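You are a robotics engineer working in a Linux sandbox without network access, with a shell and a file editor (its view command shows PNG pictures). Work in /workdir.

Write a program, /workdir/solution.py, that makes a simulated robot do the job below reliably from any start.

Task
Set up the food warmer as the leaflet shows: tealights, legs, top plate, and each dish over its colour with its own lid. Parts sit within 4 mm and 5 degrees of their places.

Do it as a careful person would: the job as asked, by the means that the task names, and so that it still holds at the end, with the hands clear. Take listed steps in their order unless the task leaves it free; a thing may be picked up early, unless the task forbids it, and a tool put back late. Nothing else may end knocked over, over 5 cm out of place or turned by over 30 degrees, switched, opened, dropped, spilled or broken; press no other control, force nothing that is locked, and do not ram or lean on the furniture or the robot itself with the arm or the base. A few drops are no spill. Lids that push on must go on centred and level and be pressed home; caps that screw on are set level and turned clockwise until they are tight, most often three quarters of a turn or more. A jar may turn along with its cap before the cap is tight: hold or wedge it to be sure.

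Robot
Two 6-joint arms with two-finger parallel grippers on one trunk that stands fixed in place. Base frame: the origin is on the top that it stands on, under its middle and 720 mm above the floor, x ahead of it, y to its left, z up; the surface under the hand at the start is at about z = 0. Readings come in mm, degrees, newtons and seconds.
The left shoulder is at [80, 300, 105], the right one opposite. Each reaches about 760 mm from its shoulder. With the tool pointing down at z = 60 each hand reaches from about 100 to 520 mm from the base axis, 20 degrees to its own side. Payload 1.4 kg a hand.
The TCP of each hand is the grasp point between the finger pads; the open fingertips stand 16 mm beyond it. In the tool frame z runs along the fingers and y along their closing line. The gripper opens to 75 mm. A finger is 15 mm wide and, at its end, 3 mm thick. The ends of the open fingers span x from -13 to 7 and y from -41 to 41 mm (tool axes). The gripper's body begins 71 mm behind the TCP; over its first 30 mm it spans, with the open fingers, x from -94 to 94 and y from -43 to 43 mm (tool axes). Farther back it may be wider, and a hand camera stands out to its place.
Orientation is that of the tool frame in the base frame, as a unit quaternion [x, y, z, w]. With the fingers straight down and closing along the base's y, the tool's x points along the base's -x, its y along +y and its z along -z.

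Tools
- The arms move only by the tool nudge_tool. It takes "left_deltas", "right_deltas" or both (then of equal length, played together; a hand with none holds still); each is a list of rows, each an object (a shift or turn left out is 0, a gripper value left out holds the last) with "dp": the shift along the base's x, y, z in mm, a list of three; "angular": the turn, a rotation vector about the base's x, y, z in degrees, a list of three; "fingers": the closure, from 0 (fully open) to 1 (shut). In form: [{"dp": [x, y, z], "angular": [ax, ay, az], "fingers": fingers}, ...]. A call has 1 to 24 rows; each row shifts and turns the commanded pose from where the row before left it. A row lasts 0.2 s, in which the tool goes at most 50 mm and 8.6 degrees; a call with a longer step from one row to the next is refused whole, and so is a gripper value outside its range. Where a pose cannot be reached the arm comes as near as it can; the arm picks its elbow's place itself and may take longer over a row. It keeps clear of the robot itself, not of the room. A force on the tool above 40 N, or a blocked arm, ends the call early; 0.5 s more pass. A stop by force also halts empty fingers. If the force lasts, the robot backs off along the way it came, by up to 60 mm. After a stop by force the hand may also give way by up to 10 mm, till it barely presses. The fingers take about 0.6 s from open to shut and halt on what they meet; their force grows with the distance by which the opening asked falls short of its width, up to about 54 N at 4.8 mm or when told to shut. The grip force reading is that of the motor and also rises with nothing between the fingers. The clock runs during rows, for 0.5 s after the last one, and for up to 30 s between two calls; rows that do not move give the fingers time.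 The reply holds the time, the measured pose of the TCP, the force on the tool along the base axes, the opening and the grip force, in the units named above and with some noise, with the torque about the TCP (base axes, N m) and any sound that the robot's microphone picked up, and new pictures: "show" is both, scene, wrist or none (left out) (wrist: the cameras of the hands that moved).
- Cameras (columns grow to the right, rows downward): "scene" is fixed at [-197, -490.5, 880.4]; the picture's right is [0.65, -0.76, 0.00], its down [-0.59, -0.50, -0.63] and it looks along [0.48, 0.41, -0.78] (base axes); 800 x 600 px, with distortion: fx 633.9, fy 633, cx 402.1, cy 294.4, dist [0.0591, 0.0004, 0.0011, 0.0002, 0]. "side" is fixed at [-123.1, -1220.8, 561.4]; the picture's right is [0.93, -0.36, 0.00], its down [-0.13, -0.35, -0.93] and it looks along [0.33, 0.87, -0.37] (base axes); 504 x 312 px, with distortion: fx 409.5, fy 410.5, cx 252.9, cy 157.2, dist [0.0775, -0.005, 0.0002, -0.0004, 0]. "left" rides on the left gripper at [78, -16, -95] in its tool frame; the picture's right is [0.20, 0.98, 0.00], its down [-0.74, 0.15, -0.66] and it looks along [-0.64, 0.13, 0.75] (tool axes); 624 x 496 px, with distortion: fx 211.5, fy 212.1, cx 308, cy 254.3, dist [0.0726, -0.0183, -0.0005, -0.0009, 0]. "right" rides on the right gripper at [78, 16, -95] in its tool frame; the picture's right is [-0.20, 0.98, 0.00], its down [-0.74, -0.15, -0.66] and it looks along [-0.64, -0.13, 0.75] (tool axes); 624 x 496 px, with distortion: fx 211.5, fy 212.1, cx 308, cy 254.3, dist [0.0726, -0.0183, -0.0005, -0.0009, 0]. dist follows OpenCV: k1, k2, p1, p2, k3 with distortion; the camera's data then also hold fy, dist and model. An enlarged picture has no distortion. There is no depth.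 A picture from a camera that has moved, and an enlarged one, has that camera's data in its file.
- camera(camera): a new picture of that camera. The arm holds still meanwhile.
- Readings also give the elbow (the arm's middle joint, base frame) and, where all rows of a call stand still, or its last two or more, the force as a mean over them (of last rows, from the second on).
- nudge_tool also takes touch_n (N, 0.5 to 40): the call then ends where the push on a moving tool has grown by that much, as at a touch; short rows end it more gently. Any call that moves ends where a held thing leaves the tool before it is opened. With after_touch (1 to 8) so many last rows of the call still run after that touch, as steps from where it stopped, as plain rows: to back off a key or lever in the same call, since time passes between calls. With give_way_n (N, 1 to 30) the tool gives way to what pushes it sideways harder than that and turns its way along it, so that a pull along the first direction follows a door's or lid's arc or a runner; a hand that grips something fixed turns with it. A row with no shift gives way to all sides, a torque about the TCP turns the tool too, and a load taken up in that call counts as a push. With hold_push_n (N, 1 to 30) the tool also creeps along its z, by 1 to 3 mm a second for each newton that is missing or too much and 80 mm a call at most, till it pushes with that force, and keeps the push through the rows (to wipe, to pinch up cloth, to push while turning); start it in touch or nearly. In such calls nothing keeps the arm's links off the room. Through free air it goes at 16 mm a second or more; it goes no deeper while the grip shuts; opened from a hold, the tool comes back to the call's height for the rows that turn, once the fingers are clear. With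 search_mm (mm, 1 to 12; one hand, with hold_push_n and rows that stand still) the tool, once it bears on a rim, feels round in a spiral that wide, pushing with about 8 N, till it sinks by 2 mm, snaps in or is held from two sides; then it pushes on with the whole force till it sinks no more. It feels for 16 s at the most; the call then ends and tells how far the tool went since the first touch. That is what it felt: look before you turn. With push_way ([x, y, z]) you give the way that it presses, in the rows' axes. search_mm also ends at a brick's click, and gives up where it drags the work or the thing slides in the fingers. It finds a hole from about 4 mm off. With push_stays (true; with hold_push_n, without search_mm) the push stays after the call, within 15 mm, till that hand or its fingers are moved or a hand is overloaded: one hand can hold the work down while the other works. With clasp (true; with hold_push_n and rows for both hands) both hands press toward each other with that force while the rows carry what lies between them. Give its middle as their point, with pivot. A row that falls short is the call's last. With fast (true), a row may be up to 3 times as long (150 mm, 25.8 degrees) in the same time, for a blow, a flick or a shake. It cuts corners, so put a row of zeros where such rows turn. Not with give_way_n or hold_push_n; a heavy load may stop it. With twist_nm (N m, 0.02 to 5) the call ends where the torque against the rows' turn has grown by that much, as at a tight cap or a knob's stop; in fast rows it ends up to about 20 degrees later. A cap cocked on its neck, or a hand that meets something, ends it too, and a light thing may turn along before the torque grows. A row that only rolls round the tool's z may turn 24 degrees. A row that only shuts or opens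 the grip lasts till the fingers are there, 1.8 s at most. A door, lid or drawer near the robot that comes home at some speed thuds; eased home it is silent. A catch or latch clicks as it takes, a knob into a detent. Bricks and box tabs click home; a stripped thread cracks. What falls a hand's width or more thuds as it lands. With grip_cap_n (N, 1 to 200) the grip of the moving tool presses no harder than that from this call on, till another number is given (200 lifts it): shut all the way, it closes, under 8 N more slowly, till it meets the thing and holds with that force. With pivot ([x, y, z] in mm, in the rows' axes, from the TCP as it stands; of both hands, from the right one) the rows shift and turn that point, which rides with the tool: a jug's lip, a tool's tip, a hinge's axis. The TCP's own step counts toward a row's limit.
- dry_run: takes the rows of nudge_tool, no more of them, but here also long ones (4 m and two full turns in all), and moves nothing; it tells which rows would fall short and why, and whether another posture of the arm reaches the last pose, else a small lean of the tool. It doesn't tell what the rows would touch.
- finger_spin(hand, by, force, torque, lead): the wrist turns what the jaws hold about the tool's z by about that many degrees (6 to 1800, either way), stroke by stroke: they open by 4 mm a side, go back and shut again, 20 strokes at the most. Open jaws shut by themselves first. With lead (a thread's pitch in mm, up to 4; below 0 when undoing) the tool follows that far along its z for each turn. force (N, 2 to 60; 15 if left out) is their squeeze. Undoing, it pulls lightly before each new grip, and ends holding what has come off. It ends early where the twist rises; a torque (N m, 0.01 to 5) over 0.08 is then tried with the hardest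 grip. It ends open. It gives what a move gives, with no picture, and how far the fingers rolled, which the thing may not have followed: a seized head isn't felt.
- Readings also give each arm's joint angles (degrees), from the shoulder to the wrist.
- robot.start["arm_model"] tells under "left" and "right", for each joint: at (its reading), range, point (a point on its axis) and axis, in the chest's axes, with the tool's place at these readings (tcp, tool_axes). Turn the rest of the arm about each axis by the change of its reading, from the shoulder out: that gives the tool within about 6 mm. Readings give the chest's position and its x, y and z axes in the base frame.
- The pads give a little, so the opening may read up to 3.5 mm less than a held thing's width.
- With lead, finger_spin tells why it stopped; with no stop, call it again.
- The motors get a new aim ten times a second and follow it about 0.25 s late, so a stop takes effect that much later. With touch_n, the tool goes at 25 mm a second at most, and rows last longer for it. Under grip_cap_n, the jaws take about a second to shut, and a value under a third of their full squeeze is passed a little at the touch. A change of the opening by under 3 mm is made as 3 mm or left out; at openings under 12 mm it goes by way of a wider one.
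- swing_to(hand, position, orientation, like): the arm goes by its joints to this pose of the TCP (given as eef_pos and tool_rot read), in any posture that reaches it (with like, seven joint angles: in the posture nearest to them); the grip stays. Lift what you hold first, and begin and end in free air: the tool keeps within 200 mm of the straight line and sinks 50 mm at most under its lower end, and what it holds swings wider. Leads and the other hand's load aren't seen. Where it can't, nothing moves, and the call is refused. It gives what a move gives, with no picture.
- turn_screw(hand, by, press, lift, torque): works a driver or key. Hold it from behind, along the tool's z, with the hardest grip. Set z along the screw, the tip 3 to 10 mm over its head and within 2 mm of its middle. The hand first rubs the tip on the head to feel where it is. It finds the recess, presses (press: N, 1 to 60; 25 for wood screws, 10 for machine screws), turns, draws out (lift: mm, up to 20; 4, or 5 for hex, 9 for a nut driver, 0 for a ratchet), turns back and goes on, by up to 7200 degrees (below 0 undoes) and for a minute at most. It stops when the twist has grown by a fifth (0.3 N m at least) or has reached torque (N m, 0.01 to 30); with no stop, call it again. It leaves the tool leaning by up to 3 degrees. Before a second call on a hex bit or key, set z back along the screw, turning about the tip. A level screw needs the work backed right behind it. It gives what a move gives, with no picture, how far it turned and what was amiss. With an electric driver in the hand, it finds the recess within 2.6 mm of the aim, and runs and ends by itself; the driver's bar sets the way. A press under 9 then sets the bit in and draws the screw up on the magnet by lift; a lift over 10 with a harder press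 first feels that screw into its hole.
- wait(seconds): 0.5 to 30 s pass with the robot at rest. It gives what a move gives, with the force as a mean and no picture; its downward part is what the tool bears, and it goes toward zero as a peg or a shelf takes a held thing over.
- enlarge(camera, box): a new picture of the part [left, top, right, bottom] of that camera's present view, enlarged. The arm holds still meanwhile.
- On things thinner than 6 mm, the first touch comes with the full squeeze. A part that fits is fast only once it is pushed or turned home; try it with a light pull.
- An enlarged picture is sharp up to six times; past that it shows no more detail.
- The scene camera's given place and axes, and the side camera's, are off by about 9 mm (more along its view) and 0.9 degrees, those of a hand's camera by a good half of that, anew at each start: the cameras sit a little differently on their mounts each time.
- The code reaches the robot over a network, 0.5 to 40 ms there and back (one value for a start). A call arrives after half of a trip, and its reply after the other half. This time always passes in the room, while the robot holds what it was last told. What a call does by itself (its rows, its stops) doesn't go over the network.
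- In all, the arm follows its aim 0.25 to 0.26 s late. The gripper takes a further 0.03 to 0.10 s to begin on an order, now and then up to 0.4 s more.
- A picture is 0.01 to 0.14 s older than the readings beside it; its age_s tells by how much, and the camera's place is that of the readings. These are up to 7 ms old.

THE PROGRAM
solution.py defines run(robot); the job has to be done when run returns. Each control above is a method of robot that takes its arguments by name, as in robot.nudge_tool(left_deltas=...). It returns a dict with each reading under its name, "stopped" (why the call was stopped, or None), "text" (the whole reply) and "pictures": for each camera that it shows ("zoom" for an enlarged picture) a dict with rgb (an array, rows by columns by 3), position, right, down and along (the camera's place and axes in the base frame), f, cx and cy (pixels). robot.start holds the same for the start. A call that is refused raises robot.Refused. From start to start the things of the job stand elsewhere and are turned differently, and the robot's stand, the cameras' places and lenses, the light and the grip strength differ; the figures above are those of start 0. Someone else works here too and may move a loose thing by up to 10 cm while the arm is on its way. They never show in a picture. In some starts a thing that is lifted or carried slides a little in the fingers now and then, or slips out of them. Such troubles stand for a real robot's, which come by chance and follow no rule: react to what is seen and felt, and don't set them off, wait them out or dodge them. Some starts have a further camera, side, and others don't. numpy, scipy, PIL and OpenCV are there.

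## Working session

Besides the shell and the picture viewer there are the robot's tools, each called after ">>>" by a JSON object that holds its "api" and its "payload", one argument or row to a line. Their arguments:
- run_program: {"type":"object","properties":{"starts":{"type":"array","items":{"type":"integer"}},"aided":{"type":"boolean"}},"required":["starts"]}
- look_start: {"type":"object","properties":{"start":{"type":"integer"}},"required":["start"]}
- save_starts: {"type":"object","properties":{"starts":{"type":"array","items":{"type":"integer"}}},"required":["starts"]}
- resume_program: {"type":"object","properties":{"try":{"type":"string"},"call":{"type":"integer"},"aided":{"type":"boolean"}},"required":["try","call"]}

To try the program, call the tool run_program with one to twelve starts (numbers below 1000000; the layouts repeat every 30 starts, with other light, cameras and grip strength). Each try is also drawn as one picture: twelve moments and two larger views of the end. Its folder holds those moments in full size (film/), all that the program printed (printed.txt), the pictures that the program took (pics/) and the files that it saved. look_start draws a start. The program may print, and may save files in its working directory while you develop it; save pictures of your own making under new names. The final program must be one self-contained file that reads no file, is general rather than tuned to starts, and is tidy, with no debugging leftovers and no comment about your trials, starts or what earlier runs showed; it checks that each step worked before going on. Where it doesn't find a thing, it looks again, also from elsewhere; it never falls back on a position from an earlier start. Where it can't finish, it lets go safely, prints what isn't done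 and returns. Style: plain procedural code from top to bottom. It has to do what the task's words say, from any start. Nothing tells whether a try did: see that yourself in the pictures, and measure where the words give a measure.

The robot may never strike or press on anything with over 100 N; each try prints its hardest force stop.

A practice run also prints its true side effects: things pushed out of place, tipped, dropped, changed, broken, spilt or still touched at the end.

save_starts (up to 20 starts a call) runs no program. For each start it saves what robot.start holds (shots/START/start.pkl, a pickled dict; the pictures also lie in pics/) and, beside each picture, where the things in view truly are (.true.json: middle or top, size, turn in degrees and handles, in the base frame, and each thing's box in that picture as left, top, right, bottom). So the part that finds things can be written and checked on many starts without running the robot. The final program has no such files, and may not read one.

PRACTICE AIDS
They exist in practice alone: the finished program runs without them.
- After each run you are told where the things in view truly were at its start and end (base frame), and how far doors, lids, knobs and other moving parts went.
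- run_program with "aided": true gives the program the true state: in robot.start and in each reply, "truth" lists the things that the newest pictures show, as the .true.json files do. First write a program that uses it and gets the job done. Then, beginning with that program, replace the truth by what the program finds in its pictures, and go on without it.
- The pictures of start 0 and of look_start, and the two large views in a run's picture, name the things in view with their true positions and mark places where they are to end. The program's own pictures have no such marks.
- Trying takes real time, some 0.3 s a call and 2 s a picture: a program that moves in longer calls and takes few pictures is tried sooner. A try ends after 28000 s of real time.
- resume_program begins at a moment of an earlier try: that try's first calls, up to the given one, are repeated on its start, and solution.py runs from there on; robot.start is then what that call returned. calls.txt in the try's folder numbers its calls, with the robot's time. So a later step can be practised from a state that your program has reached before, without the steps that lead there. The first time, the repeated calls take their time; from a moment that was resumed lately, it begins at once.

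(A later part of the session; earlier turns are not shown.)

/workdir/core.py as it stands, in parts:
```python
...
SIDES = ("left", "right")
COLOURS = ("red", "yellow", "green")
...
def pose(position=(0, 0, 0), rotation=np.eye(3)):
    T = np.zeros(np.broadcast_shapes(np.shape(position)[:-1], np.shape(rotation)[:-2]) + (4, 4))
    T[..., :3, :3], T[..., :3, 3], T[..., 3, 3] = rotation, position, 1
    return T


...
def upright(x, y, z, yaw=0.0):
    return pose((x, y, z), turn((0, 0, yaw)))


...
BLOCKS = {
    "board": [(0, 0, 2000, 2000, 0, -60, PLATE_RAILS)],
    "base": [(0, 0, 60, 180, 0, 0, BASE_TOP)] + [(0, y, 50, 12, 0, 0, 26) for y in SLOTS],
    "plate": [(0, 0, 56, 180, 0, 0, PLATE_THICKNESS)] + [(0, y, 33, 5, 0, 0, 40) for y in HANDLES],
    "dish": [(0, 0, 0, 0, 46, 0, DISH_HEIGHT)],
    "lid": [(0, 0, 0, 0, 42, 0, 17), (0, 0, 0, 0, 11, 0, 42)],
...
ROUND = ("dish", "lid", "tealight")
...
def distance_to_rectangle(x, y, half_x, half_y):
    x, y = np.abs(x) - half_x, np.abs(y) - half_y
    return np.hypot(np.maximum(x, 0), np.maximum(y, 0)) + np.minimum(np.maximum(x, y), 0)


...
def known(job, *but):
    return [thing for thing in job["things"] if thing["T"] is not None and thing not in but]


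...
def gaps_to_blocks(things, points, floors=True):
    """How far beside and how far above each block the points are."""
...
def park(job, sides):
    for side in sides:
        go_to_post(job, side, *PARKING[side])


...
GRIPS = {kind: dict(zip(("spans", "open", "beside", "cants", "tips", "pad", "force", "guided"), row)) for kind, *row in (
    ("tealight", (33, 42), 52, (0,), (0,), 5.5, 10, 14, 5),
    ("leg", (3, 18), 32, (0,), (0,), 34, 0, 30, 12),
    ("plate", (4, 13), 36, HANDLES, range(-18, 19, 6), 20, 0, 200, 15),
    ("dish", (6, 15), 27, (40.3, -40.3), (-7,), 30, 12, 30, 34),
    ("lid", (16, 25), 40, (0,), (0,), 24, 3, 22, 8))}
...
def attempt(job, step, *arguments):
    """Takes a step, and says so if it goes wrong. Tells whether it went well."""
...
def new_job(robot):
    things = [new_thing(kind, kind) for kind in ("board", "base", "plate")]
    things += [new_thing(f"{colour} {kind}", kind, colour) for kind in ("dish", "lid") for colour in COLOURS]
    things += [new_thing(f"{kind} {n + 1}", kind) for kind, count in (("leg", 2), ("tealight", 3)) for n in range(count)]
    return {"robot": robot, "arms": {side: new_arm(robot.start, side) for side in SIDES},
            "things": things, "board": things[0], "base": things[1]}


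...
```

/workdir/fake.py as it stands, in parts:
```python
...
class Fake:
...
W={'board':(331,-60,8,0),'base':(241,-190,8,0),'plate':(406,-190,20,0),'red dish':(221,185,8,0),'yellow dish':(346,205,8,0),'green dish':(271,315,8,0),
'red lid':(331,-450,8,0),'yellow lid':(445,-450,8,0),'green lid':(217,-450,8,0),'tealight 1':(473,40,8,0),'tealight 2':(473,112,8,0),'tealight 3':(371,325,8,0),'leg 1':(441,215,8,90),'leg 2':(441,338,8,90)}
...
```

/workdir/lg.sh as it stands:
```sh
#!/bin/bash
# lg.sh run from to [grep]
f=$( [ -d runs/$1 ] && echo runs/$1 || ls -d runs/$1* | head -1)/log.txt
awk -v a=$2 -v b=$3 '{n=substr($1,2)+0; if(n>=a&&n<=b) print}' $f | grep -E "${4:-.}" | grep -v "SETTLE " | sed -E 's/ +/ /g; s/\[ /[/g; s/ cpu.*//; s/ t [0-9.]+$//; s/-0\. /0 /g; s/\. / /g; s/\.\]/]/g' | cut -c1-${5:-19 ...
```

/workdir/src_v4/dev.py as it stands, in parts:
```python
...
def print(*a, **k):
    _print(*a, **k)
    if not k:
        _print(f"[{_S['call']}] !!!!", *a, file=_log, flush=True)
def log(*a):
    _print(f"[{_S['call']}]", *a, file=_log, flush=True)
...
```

```bash
cd /workdir && ./lg.sh 016_start1 556 569 . 200; echo; ./lg.sh 020_start17 508 520 . 200;echo; ./lg.sh 014_start2 418 426 . 200; echo; ./lg.sh 020_start26 193 203 . 200
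```

```text
[556] locate cam change [0 -0.5 0.5 0.1 0 -0.1] board:36/0.56 plate:115/0.75 yellowdish:96/0.86 greendish:105/0.91 redlid:4/0.76 yellowlid:15/0.49 leg2:4/0.06
[556] refit yellow lid slack 8 support 0.60 change [0.7 3.8 0 0 0 0 ]
[556] refit yellow lid slack 8 support 0.60 change [8 4.3 0 0 0 0 ]
[556] refit yellow lid slack 8 support 0.00 change [0 0 0 0 0 0]
[556] refit yellow lid slack 8 support 0.00 change [0 0 0 0 0 0]
[556] look green dish [236.1 -286.8 66.7] yaw 72.2 tilt 0.4 change [0 0 0 0 0 0] TRUE [238.0, -285.0] foot 67.0 yaw -124.0 tilt 0
[557] .r n3 cmd [0.3 0.6 -6.3 -0.1 -0.1 0.2] got [0.4 0.5 -6.1 0 -0.1 0 ] at [266.3 -253.4 124.3] F [-0.6 0.1 -0.7] op 26.8 g 0.0
[557] settled [0.6 -0.4 -0.4 -0.3 -0.1 0.4]
[558] .r n4 cmd [0.6 -0.4 -12.4 -0.3 -0.1 0.4] got [0.9 -0.1 -5.3 -0.5 -0.5 0.4] at [267.2 -253.5 119 ] F [0.9 0.4 6.6] op 26.8 g 0.0
[559] .r n3 cmd [-0.3 -0.3 -7 0 0 0 ] got [-0.2 0 -0.5 0.3 -1.1 0.1] at [267 -253.5 118.5] F [0.8 -0.6 11.7] op 26.6 g 0.2
[560] .r n3 cmd [-0.1 -0.3 -6.5 -0.1 1.6 -0.1] got [0.1 0.3 -0.8 0.5 0.3 0.2] at [267.1 -253.2 117.7] F [-1.5 -1.4 14.7] op 26.4 g 0.0
[561] .r n2 cmd [-0.2 -0.6 -5.7 0 0 0 ] got [0 0.1 -0.3 0.1 -0.1 0 ] at [267.1 -253.1 117.4] F [0.9 -2.1 21.2] op 26.4 g 0.1
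[562] .r n2 cmd [-0.2 -0.7 -5.4 0 0 0 ] got [-0.5 -0.1 -1.1 0.1 0.1 0 ] at [266.6 -253.2 116.3] F [0.2 -2.2 24.5] op 26.4 g 0.0
[563] .r n2 cmd [0.3 -0.6 -4.3 0 0 0 ] got [-1.1 -0.2 -2.3 0.3 0.1 0.1] at [265.5 -253.4 114 ] F [0.1 -2.3 26.7] op 26.4 g 0.1
[563] settled [1.4 -0.4 -2 -1.1 1.2 -0.5]
[564] .r n3 cmd [0 0 0 0 0 0] got [2.1 1 -0.9 0.4 -0.3 -0.2] at [267.6 -252.4 113.1] F [-0.2 -1.9 26.3] op 10.8 g 26.6
[565] .r n5 cmd [2.1 1 19.1 0.4 -0.3 -0.2] got [1.7 0.4 4.1 -0.2 1 -0.4] at [269.3 -252 117.2] F [0.4 -1.5 13.5] op 10.6 g 26.7
[566] locate cam change [-1.4 -0.6 1.2 0.1 -0.1 -0.1] board:25/0.60 plate:111/0.70 yellowdish:106/0.89 yellowlid:4/0.55 leg2:4/0.20
[566] refit green dish slack 1 support 0.88 change [4 2.7 -2.9 0.9 0.4 0 ]
[566] look green dish [239.2 -284.2 69.4] yaw -41.8 tilt 2.0 change [2.5 2.2 -2.1 1.1 0.4 -0.2] TRUE [243.0, -285.0] foot 67.0 yaw -119.0 tilt 1
[566] PUT_DOWN green dish spot [220 70 8] yaw 90.0 tilt 0.0
[567] .r n24 cmd [8.7 201.6 55.8 -1.8 -9.7 68.8] got [9.1 196.6 40.1 -1.2 -7.5 69 ] at [278.4 -55.4 157.3] F [0.2 0 -0.1] op 10.4 g 26.7
[568] .r n15 cmd [-92.1 134.1 -1.5 0.9 -5.6 43.9] got [-68.5 109.1 19.4 3.2 -5.8 35.1] at [209.9 53.7 176.7] F [-0.5 -0.1 -1.4] op 5.2 g 0.0
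[568] STOP/TEXT stopped in row 12 (right hand): the held thing left the tool; the commanded pose is now the measured one ['stopped in row 12 (right hand): the held thing left the tool; the commanded p
[568] !!!! green dish: the arm stopped: stopped in row 12 (right hand): the held thing left the tool; the commanded pose is now the measured one
[568] PUT_DOWN green dish spot [220 70 8] yaw 90.0 tilt 0.0
[569] .r n11 cmd [-25.7 29.7 5.9 -2.5 3.5 9.8] got [-25 29.3 6.1 -2.3 3.7 9.2] at [184.9 83 182.8] F [0.4 0.6 1.4] op 0.0 g 18.4
[569] !!!! green dish: the green dish slipped out
[569] SEARCH green dish

[508] locate cam change [0.5 -1.1 -1.6 -0.2 -0.4 -0.2] board:46/0.98 plate:40/0.65 greendish:100/0.81 leg1:3/0.00
[508] look green dish [228.7 59.5 8 ] yaw -24.1 tilt 0.0 change [-0.6 0.1 0 0 0 0 ] TRUE [218.0, 57.0] foot 8.0 yaw -130.0 tilt 0
[509] .r n2 cmd [-1.3 1.3 -4.4 0.2 0.3 0.1] got [-0.8 1.4 -5.8 0.3 -0.1 -0.1] at [191.2 57.4 68.7] F [0.8 1.5 0.6] op 27.1 g 0.1
[509] settled [-0.9 -0.8 0.8 -0.2 0.1 0.1]
[510] .r n3 cmd [-0.8 -0.7 -11.2 -0.2 0.1 0.1] got [-0.9 -1.4 -10.9 -0.1 0.1 0.1] at [190.3 56 57.8] F [-0.2 2.1 0.6] op 27.1 g 0.1
[510] settled [0 0.7 -0.3 -0.1 0 0 ]
[511] .r n3 cmd [0 0 0 0 0 0] got [-0.5 -0.7 -0.8 -0.3 0 0.1] at [189.8 55.3 57 ] F [-0.4 -0.7 -0.7] op 11.5 g 26.2
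[512] .r n5 cmd [-0.5 -0.7 19.2 -0.3 0 0.1] got [-0.3 0.1 16.9 -0.5 0.2 0.3] at [189.5 55.4 73.9] F [0.2 -0.9 -0.2] op 11.3 g 28.3
[513] locate cam change [0 0 -0.3 0 -0.1 0 ] board:54/1.00 plate:38/0.66 leg1:3/0.00
[513] refit green dish slack 1.3/1.6 support 0.21 change [-1.7 -1 -1.1 -0.2 0.6 -0.8]
[513] refit green dish slack 3.5/2.7 support 0.37 change [-0.4 4.1 -5.6 4 1.4 0.3]
[513] refit green dish slack 7.9/6.2 support 0.85 change [-7.6 3 -10.2 1.7 11.3 0.1]
[513] look green dish [220.8 62.5 14.4] yaw 73.2 tilt 11.5 change [-7.5 3.1 -10.3 1.7 11.2 0.1] TRUE [213.0, 60.0] foot 2.0 yaw -125.0 tilt 12
[513] PUT_DOWN green dish seat [255.6 -285.9 66.9] yaw 0.8 tilt 0.0
[514] .r n24 cmd [72.5 -190.6 102.8 0.6 -3.8 -3.6] got [69.7 -189.8 102.4 0.6 -3.6 -2.4] at [259.2 -134.4 176.3] F [0.6 1.5 1.3] op 11.3 g 28.2
[515] .r n21 cmd [-58.6 -147.3 -2.1 -2 -4.6 -2.9] got [-57.3 -146.4 -0.7 -1.8 -4.9 -3 ] at [201.9 -280.8 175.6] F [0.6 -0.2 -1.2] op 11.3 g 27.7
[516] .r n4 cmd [1.8 -1.9 -18.9 0 -0.6 -0.5] got [0.6 -2.5 -18.3 0 0.1 -0.7] at [202.5 -283.3 157.3] F [0.8 1 -1.1] op 11.3 g 28.3
[517] locate cam change [-2 1.7 0.5 0 -0.3 0.2] board:57/0.96 base:52/1.00 plate:80/0.67 yellowdish:32/0.96 redlid:26/0.79 yellowlid:32/0.81 leg2:13/0.78 tealight3:4/0.83
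[517] refit green dish slack 1.4/1.6 support 0.91 change [-0.1 0.2 -0.3 -0.1 0.2 0.1]
[517] look plate [253.1 -187.5 96.9] yaw 0.9 tilt 0.0 change [-1.2 0.6 0 0 0 0.1] TRUE [241.0, -190.0] foot 97.0 yaw -90.0 tilt 0
[517] look green dish [251.5 -283.8 110.3] yaw 67.0 tilt 0.9 change [-2.4 3 1.4 0.1 0.3 0.4] TRUE [236.0, -287.0] foot 109.0 yaw -131.0 tilt 1
[518] .r n2 cmd [1.7 -2.1 -3.7 -0.1 -0.3 -0.3] got [1.6 -2.7 -4.2 -0.1 -0.4 -0.4] at [204.1 -286 153.1] F [0.7 0.4 -0.2] op 11.3 g 28.1
[519] .r n2 cmd [1.6 1.5 0 0 0 0 ] got [1.4 1.6 -0.7 0.1 0.1 0.2] at [205.5 -284.4 152.4] F [-1.2 -0.8 -2.4] op 11.3 g 28.6
[519] settled [-0.2 -0.3 0.7 0 -0.6 0.1]
[520] locate cam change [-0.1 -0.2 -0.3 0 -0.1 -0.1] board:57/0.96 base:53/1.00 plate:78/0.68 yellowdish:33/1.00 redlid:27/0.94 yellowlid:32/0.81 leg2:11/0.92 tealight3:4/0.80
[520] refit green dish slack 1.4/1.6 support 0.87 change [0 -0.2 0.2 0 0 -0.2]
[520] look plate [252.9 -187.4 96.9] yaw 0.9 tilt 0.0 change [-0.2 0.1 0 0 0 0 ] TRUE [241.0, -190.0] foot 97.0 yaw -90.0 tilt 0
[520] look green dish [255 -286 105.7] yaw 66.4 tilt 0.5 change [0.1 -0.7 -0.1 0 -0.1 -0.3] TRUE [240.0, -289.0] foot 105.0 yaw -132.0 tilt 1

[418] .l n2 cmd [-3.4 0.4 -3.9 0 0 0 ] got [-3.8 0.3 -5.9 0 0.6 0.1] at [353.9 243.6 62 ] F [-0.2 0.9 -0.4] op 27.4 g 0.0
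[418] settled [0.4 0.1 2 -0.2 -0.1 0.3]
[419] .l n3 cmd [0.4 0.1 -11 -0.2 -0.1 0.3] got [-0.2 -0.4 -10.1 -0.3 -0.6 0 ] at [353.7 243.2 51.9] F [-0.9 -0.5 0.7] op 27.4 g 0.0
[419] settled [0.6 0.5 -0.9 0 0.4 0.3]
[420] .l n3 cmd [0 0 0 0 0 0] got [-0.4 -0.6 0.2 -0.2 0.2 0 ] at [353.3 242.6 52.1] F [0.5 0.1 0.8] op 11.5 g 29.7
[421] .l n5 cmd [-0.4 -0.6 20.2 -0.2 0.2 0 ] got [-0.8 -0.8 14.5 0 0.6 0.1] at [352.5 241.8 66.6] F [0.5 -0.1 -1.5] op 10.9 g 26.4
[422] locate cam change [0.2 -0.1 -0.4 0 -0.2 0 ] board:57/1.00 greendish:74/0.93
[422] refit yellow dish slack 1 support 0.75 change [0.8 4.2 -2.6 5.3 1.6 0 ]
[422] refit yellow dish slack 3 support 0.84 change [2 3.2 -4.1 5.6 0.7 0 ]
[422] refit yellow dish slack 8 support 0.82 change [2 3.3 -4.1 5.7 0.7 0 ]
[422] look yellow dish [345.3 204.9 17.9] yaw -12.0 tilt 5.8 change [2.3 3.2 -4.6 5.6 0.6 0 ] TRUE [347.0, 206.0] foot 13.0 yaw -87.0 tilt 6
[422] PUT_DOWN yellow dish spot [220 60 8] yaw 90.0 tilt 0.0
[423] .l n18 cmd [-115.6 -145.9 7.4 -5.9 0.3 -17.8] got [-112.7 -144.4 8 -5.2 0.2 -17.6] at [239.8 97.4 74.6] F [0.3 -0.8 -0.3] op 10.9 g 26.8
[424] .l n3 cmd [-2.1 -0.7 -11.1 -0.9 -0.4 -0.3] got [-1.1 -0.3 -10.3 -1 -0.4 -0.3] at [238.7 97.1 64.3] F [0.8 -0.4 0.4] op 10.9 g 26.9
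[425] locate cam change [0.8 0.3 0.1 0.1 -0.2 0.1] board:51/0.98 base:23/0.97 plate:8/0.30 leg1:5/1.00
[425] refit yellow dish slack 1 support 0.80 change [-0.2 -0.4 0.1 -0.1 -0.1 0 ]
[425] refit yellow dish slack 3 support 0.80 change [-0.2 -0.5 0.1 -0.1 -0.1 0 ]
[425] refit yellow dish slack 8 support 0.80 change [-0.2 -0.5 0.1 -0.2 0 0 ]
[425] look yellow dish [221.9 60.5 18.8] yaw -29.9 tilt 0.2 change [1 0.2 -0.2 0 0.1 0.2] TRUE [223.0, 64.0] foot 18.0 yaw -105.0 tilt 1
[426] .l n2 cmd [-0.9 -0.2 -5.8 0 -0.1 -0.2] got [-1.2 0.6 -5.6 -0.1 -0.1 0 ] at [237.5 97.7 58.7] F [1.4 -0.1 -0.2] op 10.9 g 26.1

[193] .l n2 cmd [-0.8 -0.3 -3 0 0 0 ] got [-1.7 -0.3 -3.8 0.2 0.3 -0.1] at [445.2 208.3 61 ] F [0.3 -0.2 1.3] op 32.0 g 0.0
[193] settled [0.9 0 0.5 0.1 0.2 0.2]
[194] .l n3 cmd [0 0 0 0 0 0] got [0.1 0 -2.3 0.2 0.1 0 ] at [445.3 208.3 58.7] F [-4.3 1.8 0.3] op 13.4 g 30.4
[195] .l n4 cmd [0.1 0 17.7 0.2 0.1 0 ] got [-0.2 0.4 15.3 0.2 0.2 0.1] at [445.1 208.7 74 ] F [0.7 -0.1 -0.7] op 13.6 g 27.6
[196] locate cam change [0.1 1.1 0.1 0 0.1 0.1] board:25/0.96 base:3/1.00 reddish:15/0.42 yellowdish:106/0.77 leg1:33/0.49
[196] refit leg 2 slack 0.7/1.6 support 0.16 change [0 0.2 0 0.4 -0.6 -0.1]
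[196] refit leg 2 slack 3.0/2.3 support 0.55 change [-0.5 -4.7 -5.2 -4.7 -0.5 0.3]
[196] refit leg 2 slack 7.0/4.4 support 0.64 change [0.2 -7.9 -8 -5.2 -1.4 -1.5]
[196] look leg 2 [431.5 207.2 17.8] yaw -90.1 tilt 4.5 change [-0.2 -3.3 -5.5 -4.7 -0.4 0.4] TRUE [441.0, 215.0] foot 10.0 yaw 0.0 tilt 0
[196] PUT_DOWN leg 2 spot [220 60 8] yaw 90.0 tilt 0.0
[197] .l n24 cmd [-195 -154.8 13.1 1.8 0.4 0.2] got [-194.6 -155.6 13.5 1.8 0.4 0 ] at [250.5 53.1 87.5] F [1.6 -2.5 0.7] op 13.6 g 27.3
[198] .l n3 cmd [-19 -4.6 -0.5 0.1 0 0 ] got [-18.5 -4.4 -1.6 0 0 -0.2] at [232 48.7 85.9] F [2.5 -1.3 -0.1] op 13.6 g 27.7
[199] .l n3 cmd [-0.7 0.2 -11.6 -0.2 -0.3 0.3] got [-1.1 -0.2 -6.9 0.1 -0.4 0.5] at [230.9 48.5 79 ] F [0 1.4 3.2] op 13.6 g 27.4
[200] locate cam change [0.2 0 -1.1 0 0.2 0 ] board:49/1.00 base:13/1.00 plate:30/0.76 reddish:47/1.00 yellowdish:25/0.70
[200] refit leg 2 slack 0.7/1.7 support 0.38 change [-1.6 -1.7 -0.4 -3.4 0.4 -0.1]
[200] refit leg 2 slack 3.0/2.5 support 0.51 change [-0.8 1.7 -5.2 -0.5 -0.3 -1.3]
[200] refit leg 2 slack 7.0/4.8 support 0.66 change [-0.7 6.3 -10.2 3.6 0.7 0 ]
[200] look leg 2 [219.6 66.1 13.6] yaw -89.8 tilt 3.9 change [-0.2 6.3 -12.1 3.6 0.8 0 ] TRUE [231.0, 63.0] foot 8.0 yaw 0.0 tilt 3
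[201] .l n3 cmd [-0.6 -2.3 11.1 -3.6 -0.8 -0.1] got [-0.3 -2.1 7.2 -3.3 -1 -0.1] at [230.6 46.4 86.2] F [0.3 -0.8 -1.4] op 13.6 g 27.5
[201] settled [0 0.2 -0.9 -0.6 0.4 -0.2]
[202] locate cam change [-0.3 0.1 -0.2 0.1 0 -0.1] board:52/1.00 base:19/1.00 plate:40/0.77 reddish:40/1.00 yellowdish:21/0.74
[202] refit leg 2 slack 0.7/1.9 support 0.57 change [0 -0.1 0.1 0.1 -0.1 0.1]
[202] refit leg 2 slack 3.0/2.9 support 0.59 change [-0.1 -1.4 -0.6 -0.4 0.1 -0.1]
[202] refit leg 2 slack 7.0/5.7 support 0.62 change [-0.2 -5 -2.2 -1.7 0.5 -0.4]
[202] look leg 2 [220.1 60.5 19.9] yaw -89.8 tilt 0.9 change [-0.2 0.1 0 0.2 -0.1 0 ] TRUE [231.0, 59.0] foot 16.0 yaw 0.0 tilt 1
[203] .l n2 cmd [0.4 0.4 -4.9 -0.7 0.4 -0.3] got [-0.7 0.7 -4.6 -0.7 0.4 -0.5] at [229.9 47.1 81.6] F [0.8 -0.7 0.2] op 13.6 g 27.5
```

```bash
cd /workdir && cat > t32.py <<'EOF'
import re,glob,os,numpy as np
H={'plate':[(406,-190)],'red dish':[(221,185)],'yellow dish':[(346,205)],'green dish':[(271,315)],'red lid':[(331,-450)],'yellow lid':[(445,-450)],'green lid':[(217,-450)],'tealight':[(473,40),(473,112),(371,325)],'leg':[(441,215),(441,338)],'base':[(241,-190)]}
n=0;seen=set()
for d in sorted(glob.glob('runs/0[0-2]*')):
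    if not os.path.exists(d+'/log.txt') or '018' in d: continue
    first={};n+=1
    for l in open(d+'/log.txt'):
        m=re.match(r'\[(\d+)\] +look (.*?) \[.*TRUE \[(.*?), (.*?)\] foot (\S+) yaw (\S+)',l)
        if m and (m.group(2) not in first or m.group(2)=='base'):
            first[m.group(2)]=1;k=re.sub(r' \d','',m.group(2));p=np.array([float(m.group(3)),float(m.group(4))])
            e=min(np.linalg.norm(p-h) for h in H[k])
            if e>4 and (d,k) not in seen: seen.add((d,k));print(d[5:],m.group(1),m.group(2),p,m.group(5),m.group(6),round(e))
print(n)
EOF
python3 t32.py
```

```text
015_start2 637 green lid [ 288. -429.] 8.0 -90.0 74
016_start6 572 red lid [ 352. -472.] 8.0 -90.0 30
020_start17 345 red dish [238. 124.] 8.0 -83.0 63
020_start20 440 green dish [240. 344.] 8.0 -87.0 42
022_start33 350 red dish [236. 211.] 8.0 -90.0 30
022_start38 107 tealight 2 [418. 139.] 8.0 -89.0 61
47
```

```bash
cd /workdir && cat > plan_mc.py <<'EOF'
"""Whole job on the kinematic stand-in with sampled arm errors and one loose thing moved."""
import sys,io,contextlib
from fake import *
core.look=core.search=lambda *a,**k:None
import fake
for seed in range(int(sys.argv[1]),int(sys.argv[2])) if sys.argv[1]!='only' else map(int,sys.argv[2:]):
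    rng=np.random.default_rng(seed)
    robot=Fake(0);job=fake.job=new_job(robot)
    for t in job['things']: t['T']=t['home']=upright(*W[t['name']]);t['seen']=True
    job['base']['colour']=list(COLOURS)
    for a in job['arms'].values(): a['errors'][:9]=rng.normal(size=9)*(0.7,0.4,0.6,3,1.5,1.8,3,3,2)
    loose=[t for t in job['things'] if t['kind'] in ROUND];loose+=[t for t in loose if t['kind']=='dish']
    t=loose[rng.integers(len(loose))];r=BLOCKS[t['kind']][0][4]
    while True:
        a=rng.uniform(0,2*np.pi);p=t['home'][:3,3]+rng.uniform(30,100)*np.array([np.cos(a),np.sin(a),0])
        if gaps_to_blocks(known(job,t,job['board']),p[None])[0].min()>r+5 and distance_to_rectangle(p[0]-331,p[1]+60,165,460)<-r*0.5: break
    t['T']=pose(p);moved=f"{seed} {t['name']} {p[:2].round()}"
    hist=[]
    def pick_(job,t,g,f=pick):
        robot.width=np.mean(GRIPS[t['kind']]['spans']);hist.append(t['name'][0]+t['name'].split()[-1][0]+''.join(s[0].upper() for s in g));f(job,t,g)
    core.pick=pick_;o=io.StringIO();t0=time.time()
    with contextlib.redirect_stdout(o): park(job,SIDES);ok=attempt(job,core.build)
    msgs=[m for m in o.getvalue().strip().split('\n') if m and 'LOW' not in m]
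    print(ok,moved,len(hist),f'{time.time()-t0:.0f}s',*([' '.join(hist),len(msgs),sorted(set(m[9:60] for m in msgs))[-3:]] if msgs else []),flush=True)
EOF
export OMP_NUM_THREADS=1 OPENBLAS_NUM_THREADS=1; (timeout 560 python3 plan_mc.py 0 60 > tmp/a.txt 2>&1 &); timeout 560 python3 plan_mc.py 100 160 > tmp/b.txt 2>&1; sleep 5; cat tmp/a.txt tmp/b.txt | grep -c True; cat tmp/a.txt tmp/b.txt | grep -v "s$"; head -3 tmp/a.txt
```

```text
33
False 111 yellow dish [381. 234.] 5 26s t1L t1R t2L t2R t3L 13 ['giving up on the leg 1.', 'no hand can get at the leg 1.']
True 0 red dish [193. 200.] 17 48s
True 1 yellow dish [335. 138.] 17 33s
True 2 yellow lid [ 432. -485.] 18 31s
```

```bash
cd /workdir && cat rawcrops.py; grep camera runs/022_start39/calls.txt | awk '$1>505 && $1<560' | head -20; cat t17.py
```

```text
import sys,cv2,numpy as np
from lk import pic_index
run=sys.argv[1];box=[int(v) for v in sys.argv[2].split(',')];cols=int(sys.argv[3]);k=float(sys.argv[4]);ims=[];idx=pic_index(run)
for n in sys.argv[5:]:
    im=cv2.imread(idx[int(n)])[box[1]:box[3],box[0]:box[2]];im=cv2.resize((255*(im/255.)**0.75).astype(np.uint8),None,fx=k,fy=k,interpolation=cv2.INTER_CUBIC)
    cv2.putText(im,n,(5,25),0,0.8,(0,255,255),2);ims.append(im)
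while len(ims)%cols: ims.append(np.zeros_like(ims[0]))
cv2.imwrite('tmp/c.png',np.vstack([np.hstack(ims[i:i+cols]) for i in range(0,len(ims),cols)]))
509 780.4 s camera
511 783.3 s camera
513 786.3 s camera
515 791.0 s camera
519 799.3 s camera
521 802.2 s camera
523 805.2 s camera
525 808.1 s camera
527 812.9 s camera
531 827.2 s camera
533 830.5 s camera
535 833.7 s camera
537 838.6 s camera
540 844.0 s camera
542 846.9 s camera
544 850.3 s camera
546 853.4 s camera
548 858.6 s camera
552 870.5 s camera
554 873.5 s camera
"""general search on a recorded tour"""
import sys,glob,pickle,time;from lk import *
def tour_views(run,f):
    call=int(os.path.basename(f)[:4]);job,names=pickle.load(open(f,'rb'));idx=pic_index(run)
    calls=[c for c in sorted(idx) if c>call][:9];views=[]
    for c in calls:
        side='left' if 'left' in idx[c] else 'right';views.append(view_of(job['arms'][side],load_pic(idx[c])))
    lost=[t for t in job['things'] if t['name'] in names];others=known(job,*lost)
    for o in others: o['doubt']=doubt_for(o['kind'],FIXED if o is job['board'] else SETTLED)
    locate(job['arms'],views,others,(12,6,3,2));return job,lost,others,views
if __name__=='__main__':
  for run in sys.argv[1:]:
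    for f in [f for f in sorted(glob.glob(f"runs/{run}/states/*_search.pkl")) if pickle.load(open(f,"rb"))[1]][:2]:
        if not pickle.load(open(f,'rb'))[1]: continue
        job,lost,others,views=tour_views(run,f)
        for t in lost:
            t0=time.time();G=wild_guesses(views,t,others);t1=time.time()
            print(run,f[-15:],t['name'],f'{t1-t0:.1f}s')
            for T in G:
                s,R=refit(views,t,others,T,doubt_for(t['kind'],TUMBLED));print('   ',apply(T,t['shape']['middle']),f'tilt {tilt_of(T):.0f} -> {s:.2f}',apply(R,t['shape']['middle']),f'tilt {tilt_of(R):.0f} foot {apply(R,t["shape"]["points"])[:,2].min():.1f}')
            print(f'   {time.time()-t1:.1f}s')
```

```bash
cd /workdir; ls; wc -l src/*; cat build.sh
```

```text
ba.pkl
build.sh
collect_body.py
core.py
crops.py
dv.py
ed.py
fake.py
geo.py
jl.py
kin.py
lg.sh
lk.py
mounts.pkl
par.sh
pics
plan_mc.py
plan_test.py
plot.py
rawcrops.py
runs
shots
sid.py
solution.py
src
src_v1
src_v2
src_v3
src_v4
start0
sup.py
sv.py
sv2.py
t1.py
t10.py
t11.py
t12.py
t13.py
t14.py
t15.py
t16.py
t17.py
t18.py
t19.py
t2.py
t20.py
t21.py
t22.py
t23.py
t24.py
t25.py
t26.py
t27.py
t27b.py
t28.py
t29.py
t3.py
t30.py
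t31.py
t32.py
t4.py
t5.py
t6.py
t7.py
t8.py
t9.py
tmp
vis.py
  249 src/1_models.py
  410 src/2_vision.py
  139 src/3_arms.py
  283 src/4_motion.py
  198 src/5_look.py
  471 src/6_job.py
  164 src/dev.py
 1914 total
#!/bin/bash
# build.sh [dev [faults-dict]]
cd /workdir; cat src/[0-9]_*.py > solution.py; cp solution.py core.py
if [ "$1" = dev ]; then cat src/dev.py >> solution.py; if [ -n "$2" ]; then echo "_FAULTS.update($2)" >> solution.py; fi; fi
```

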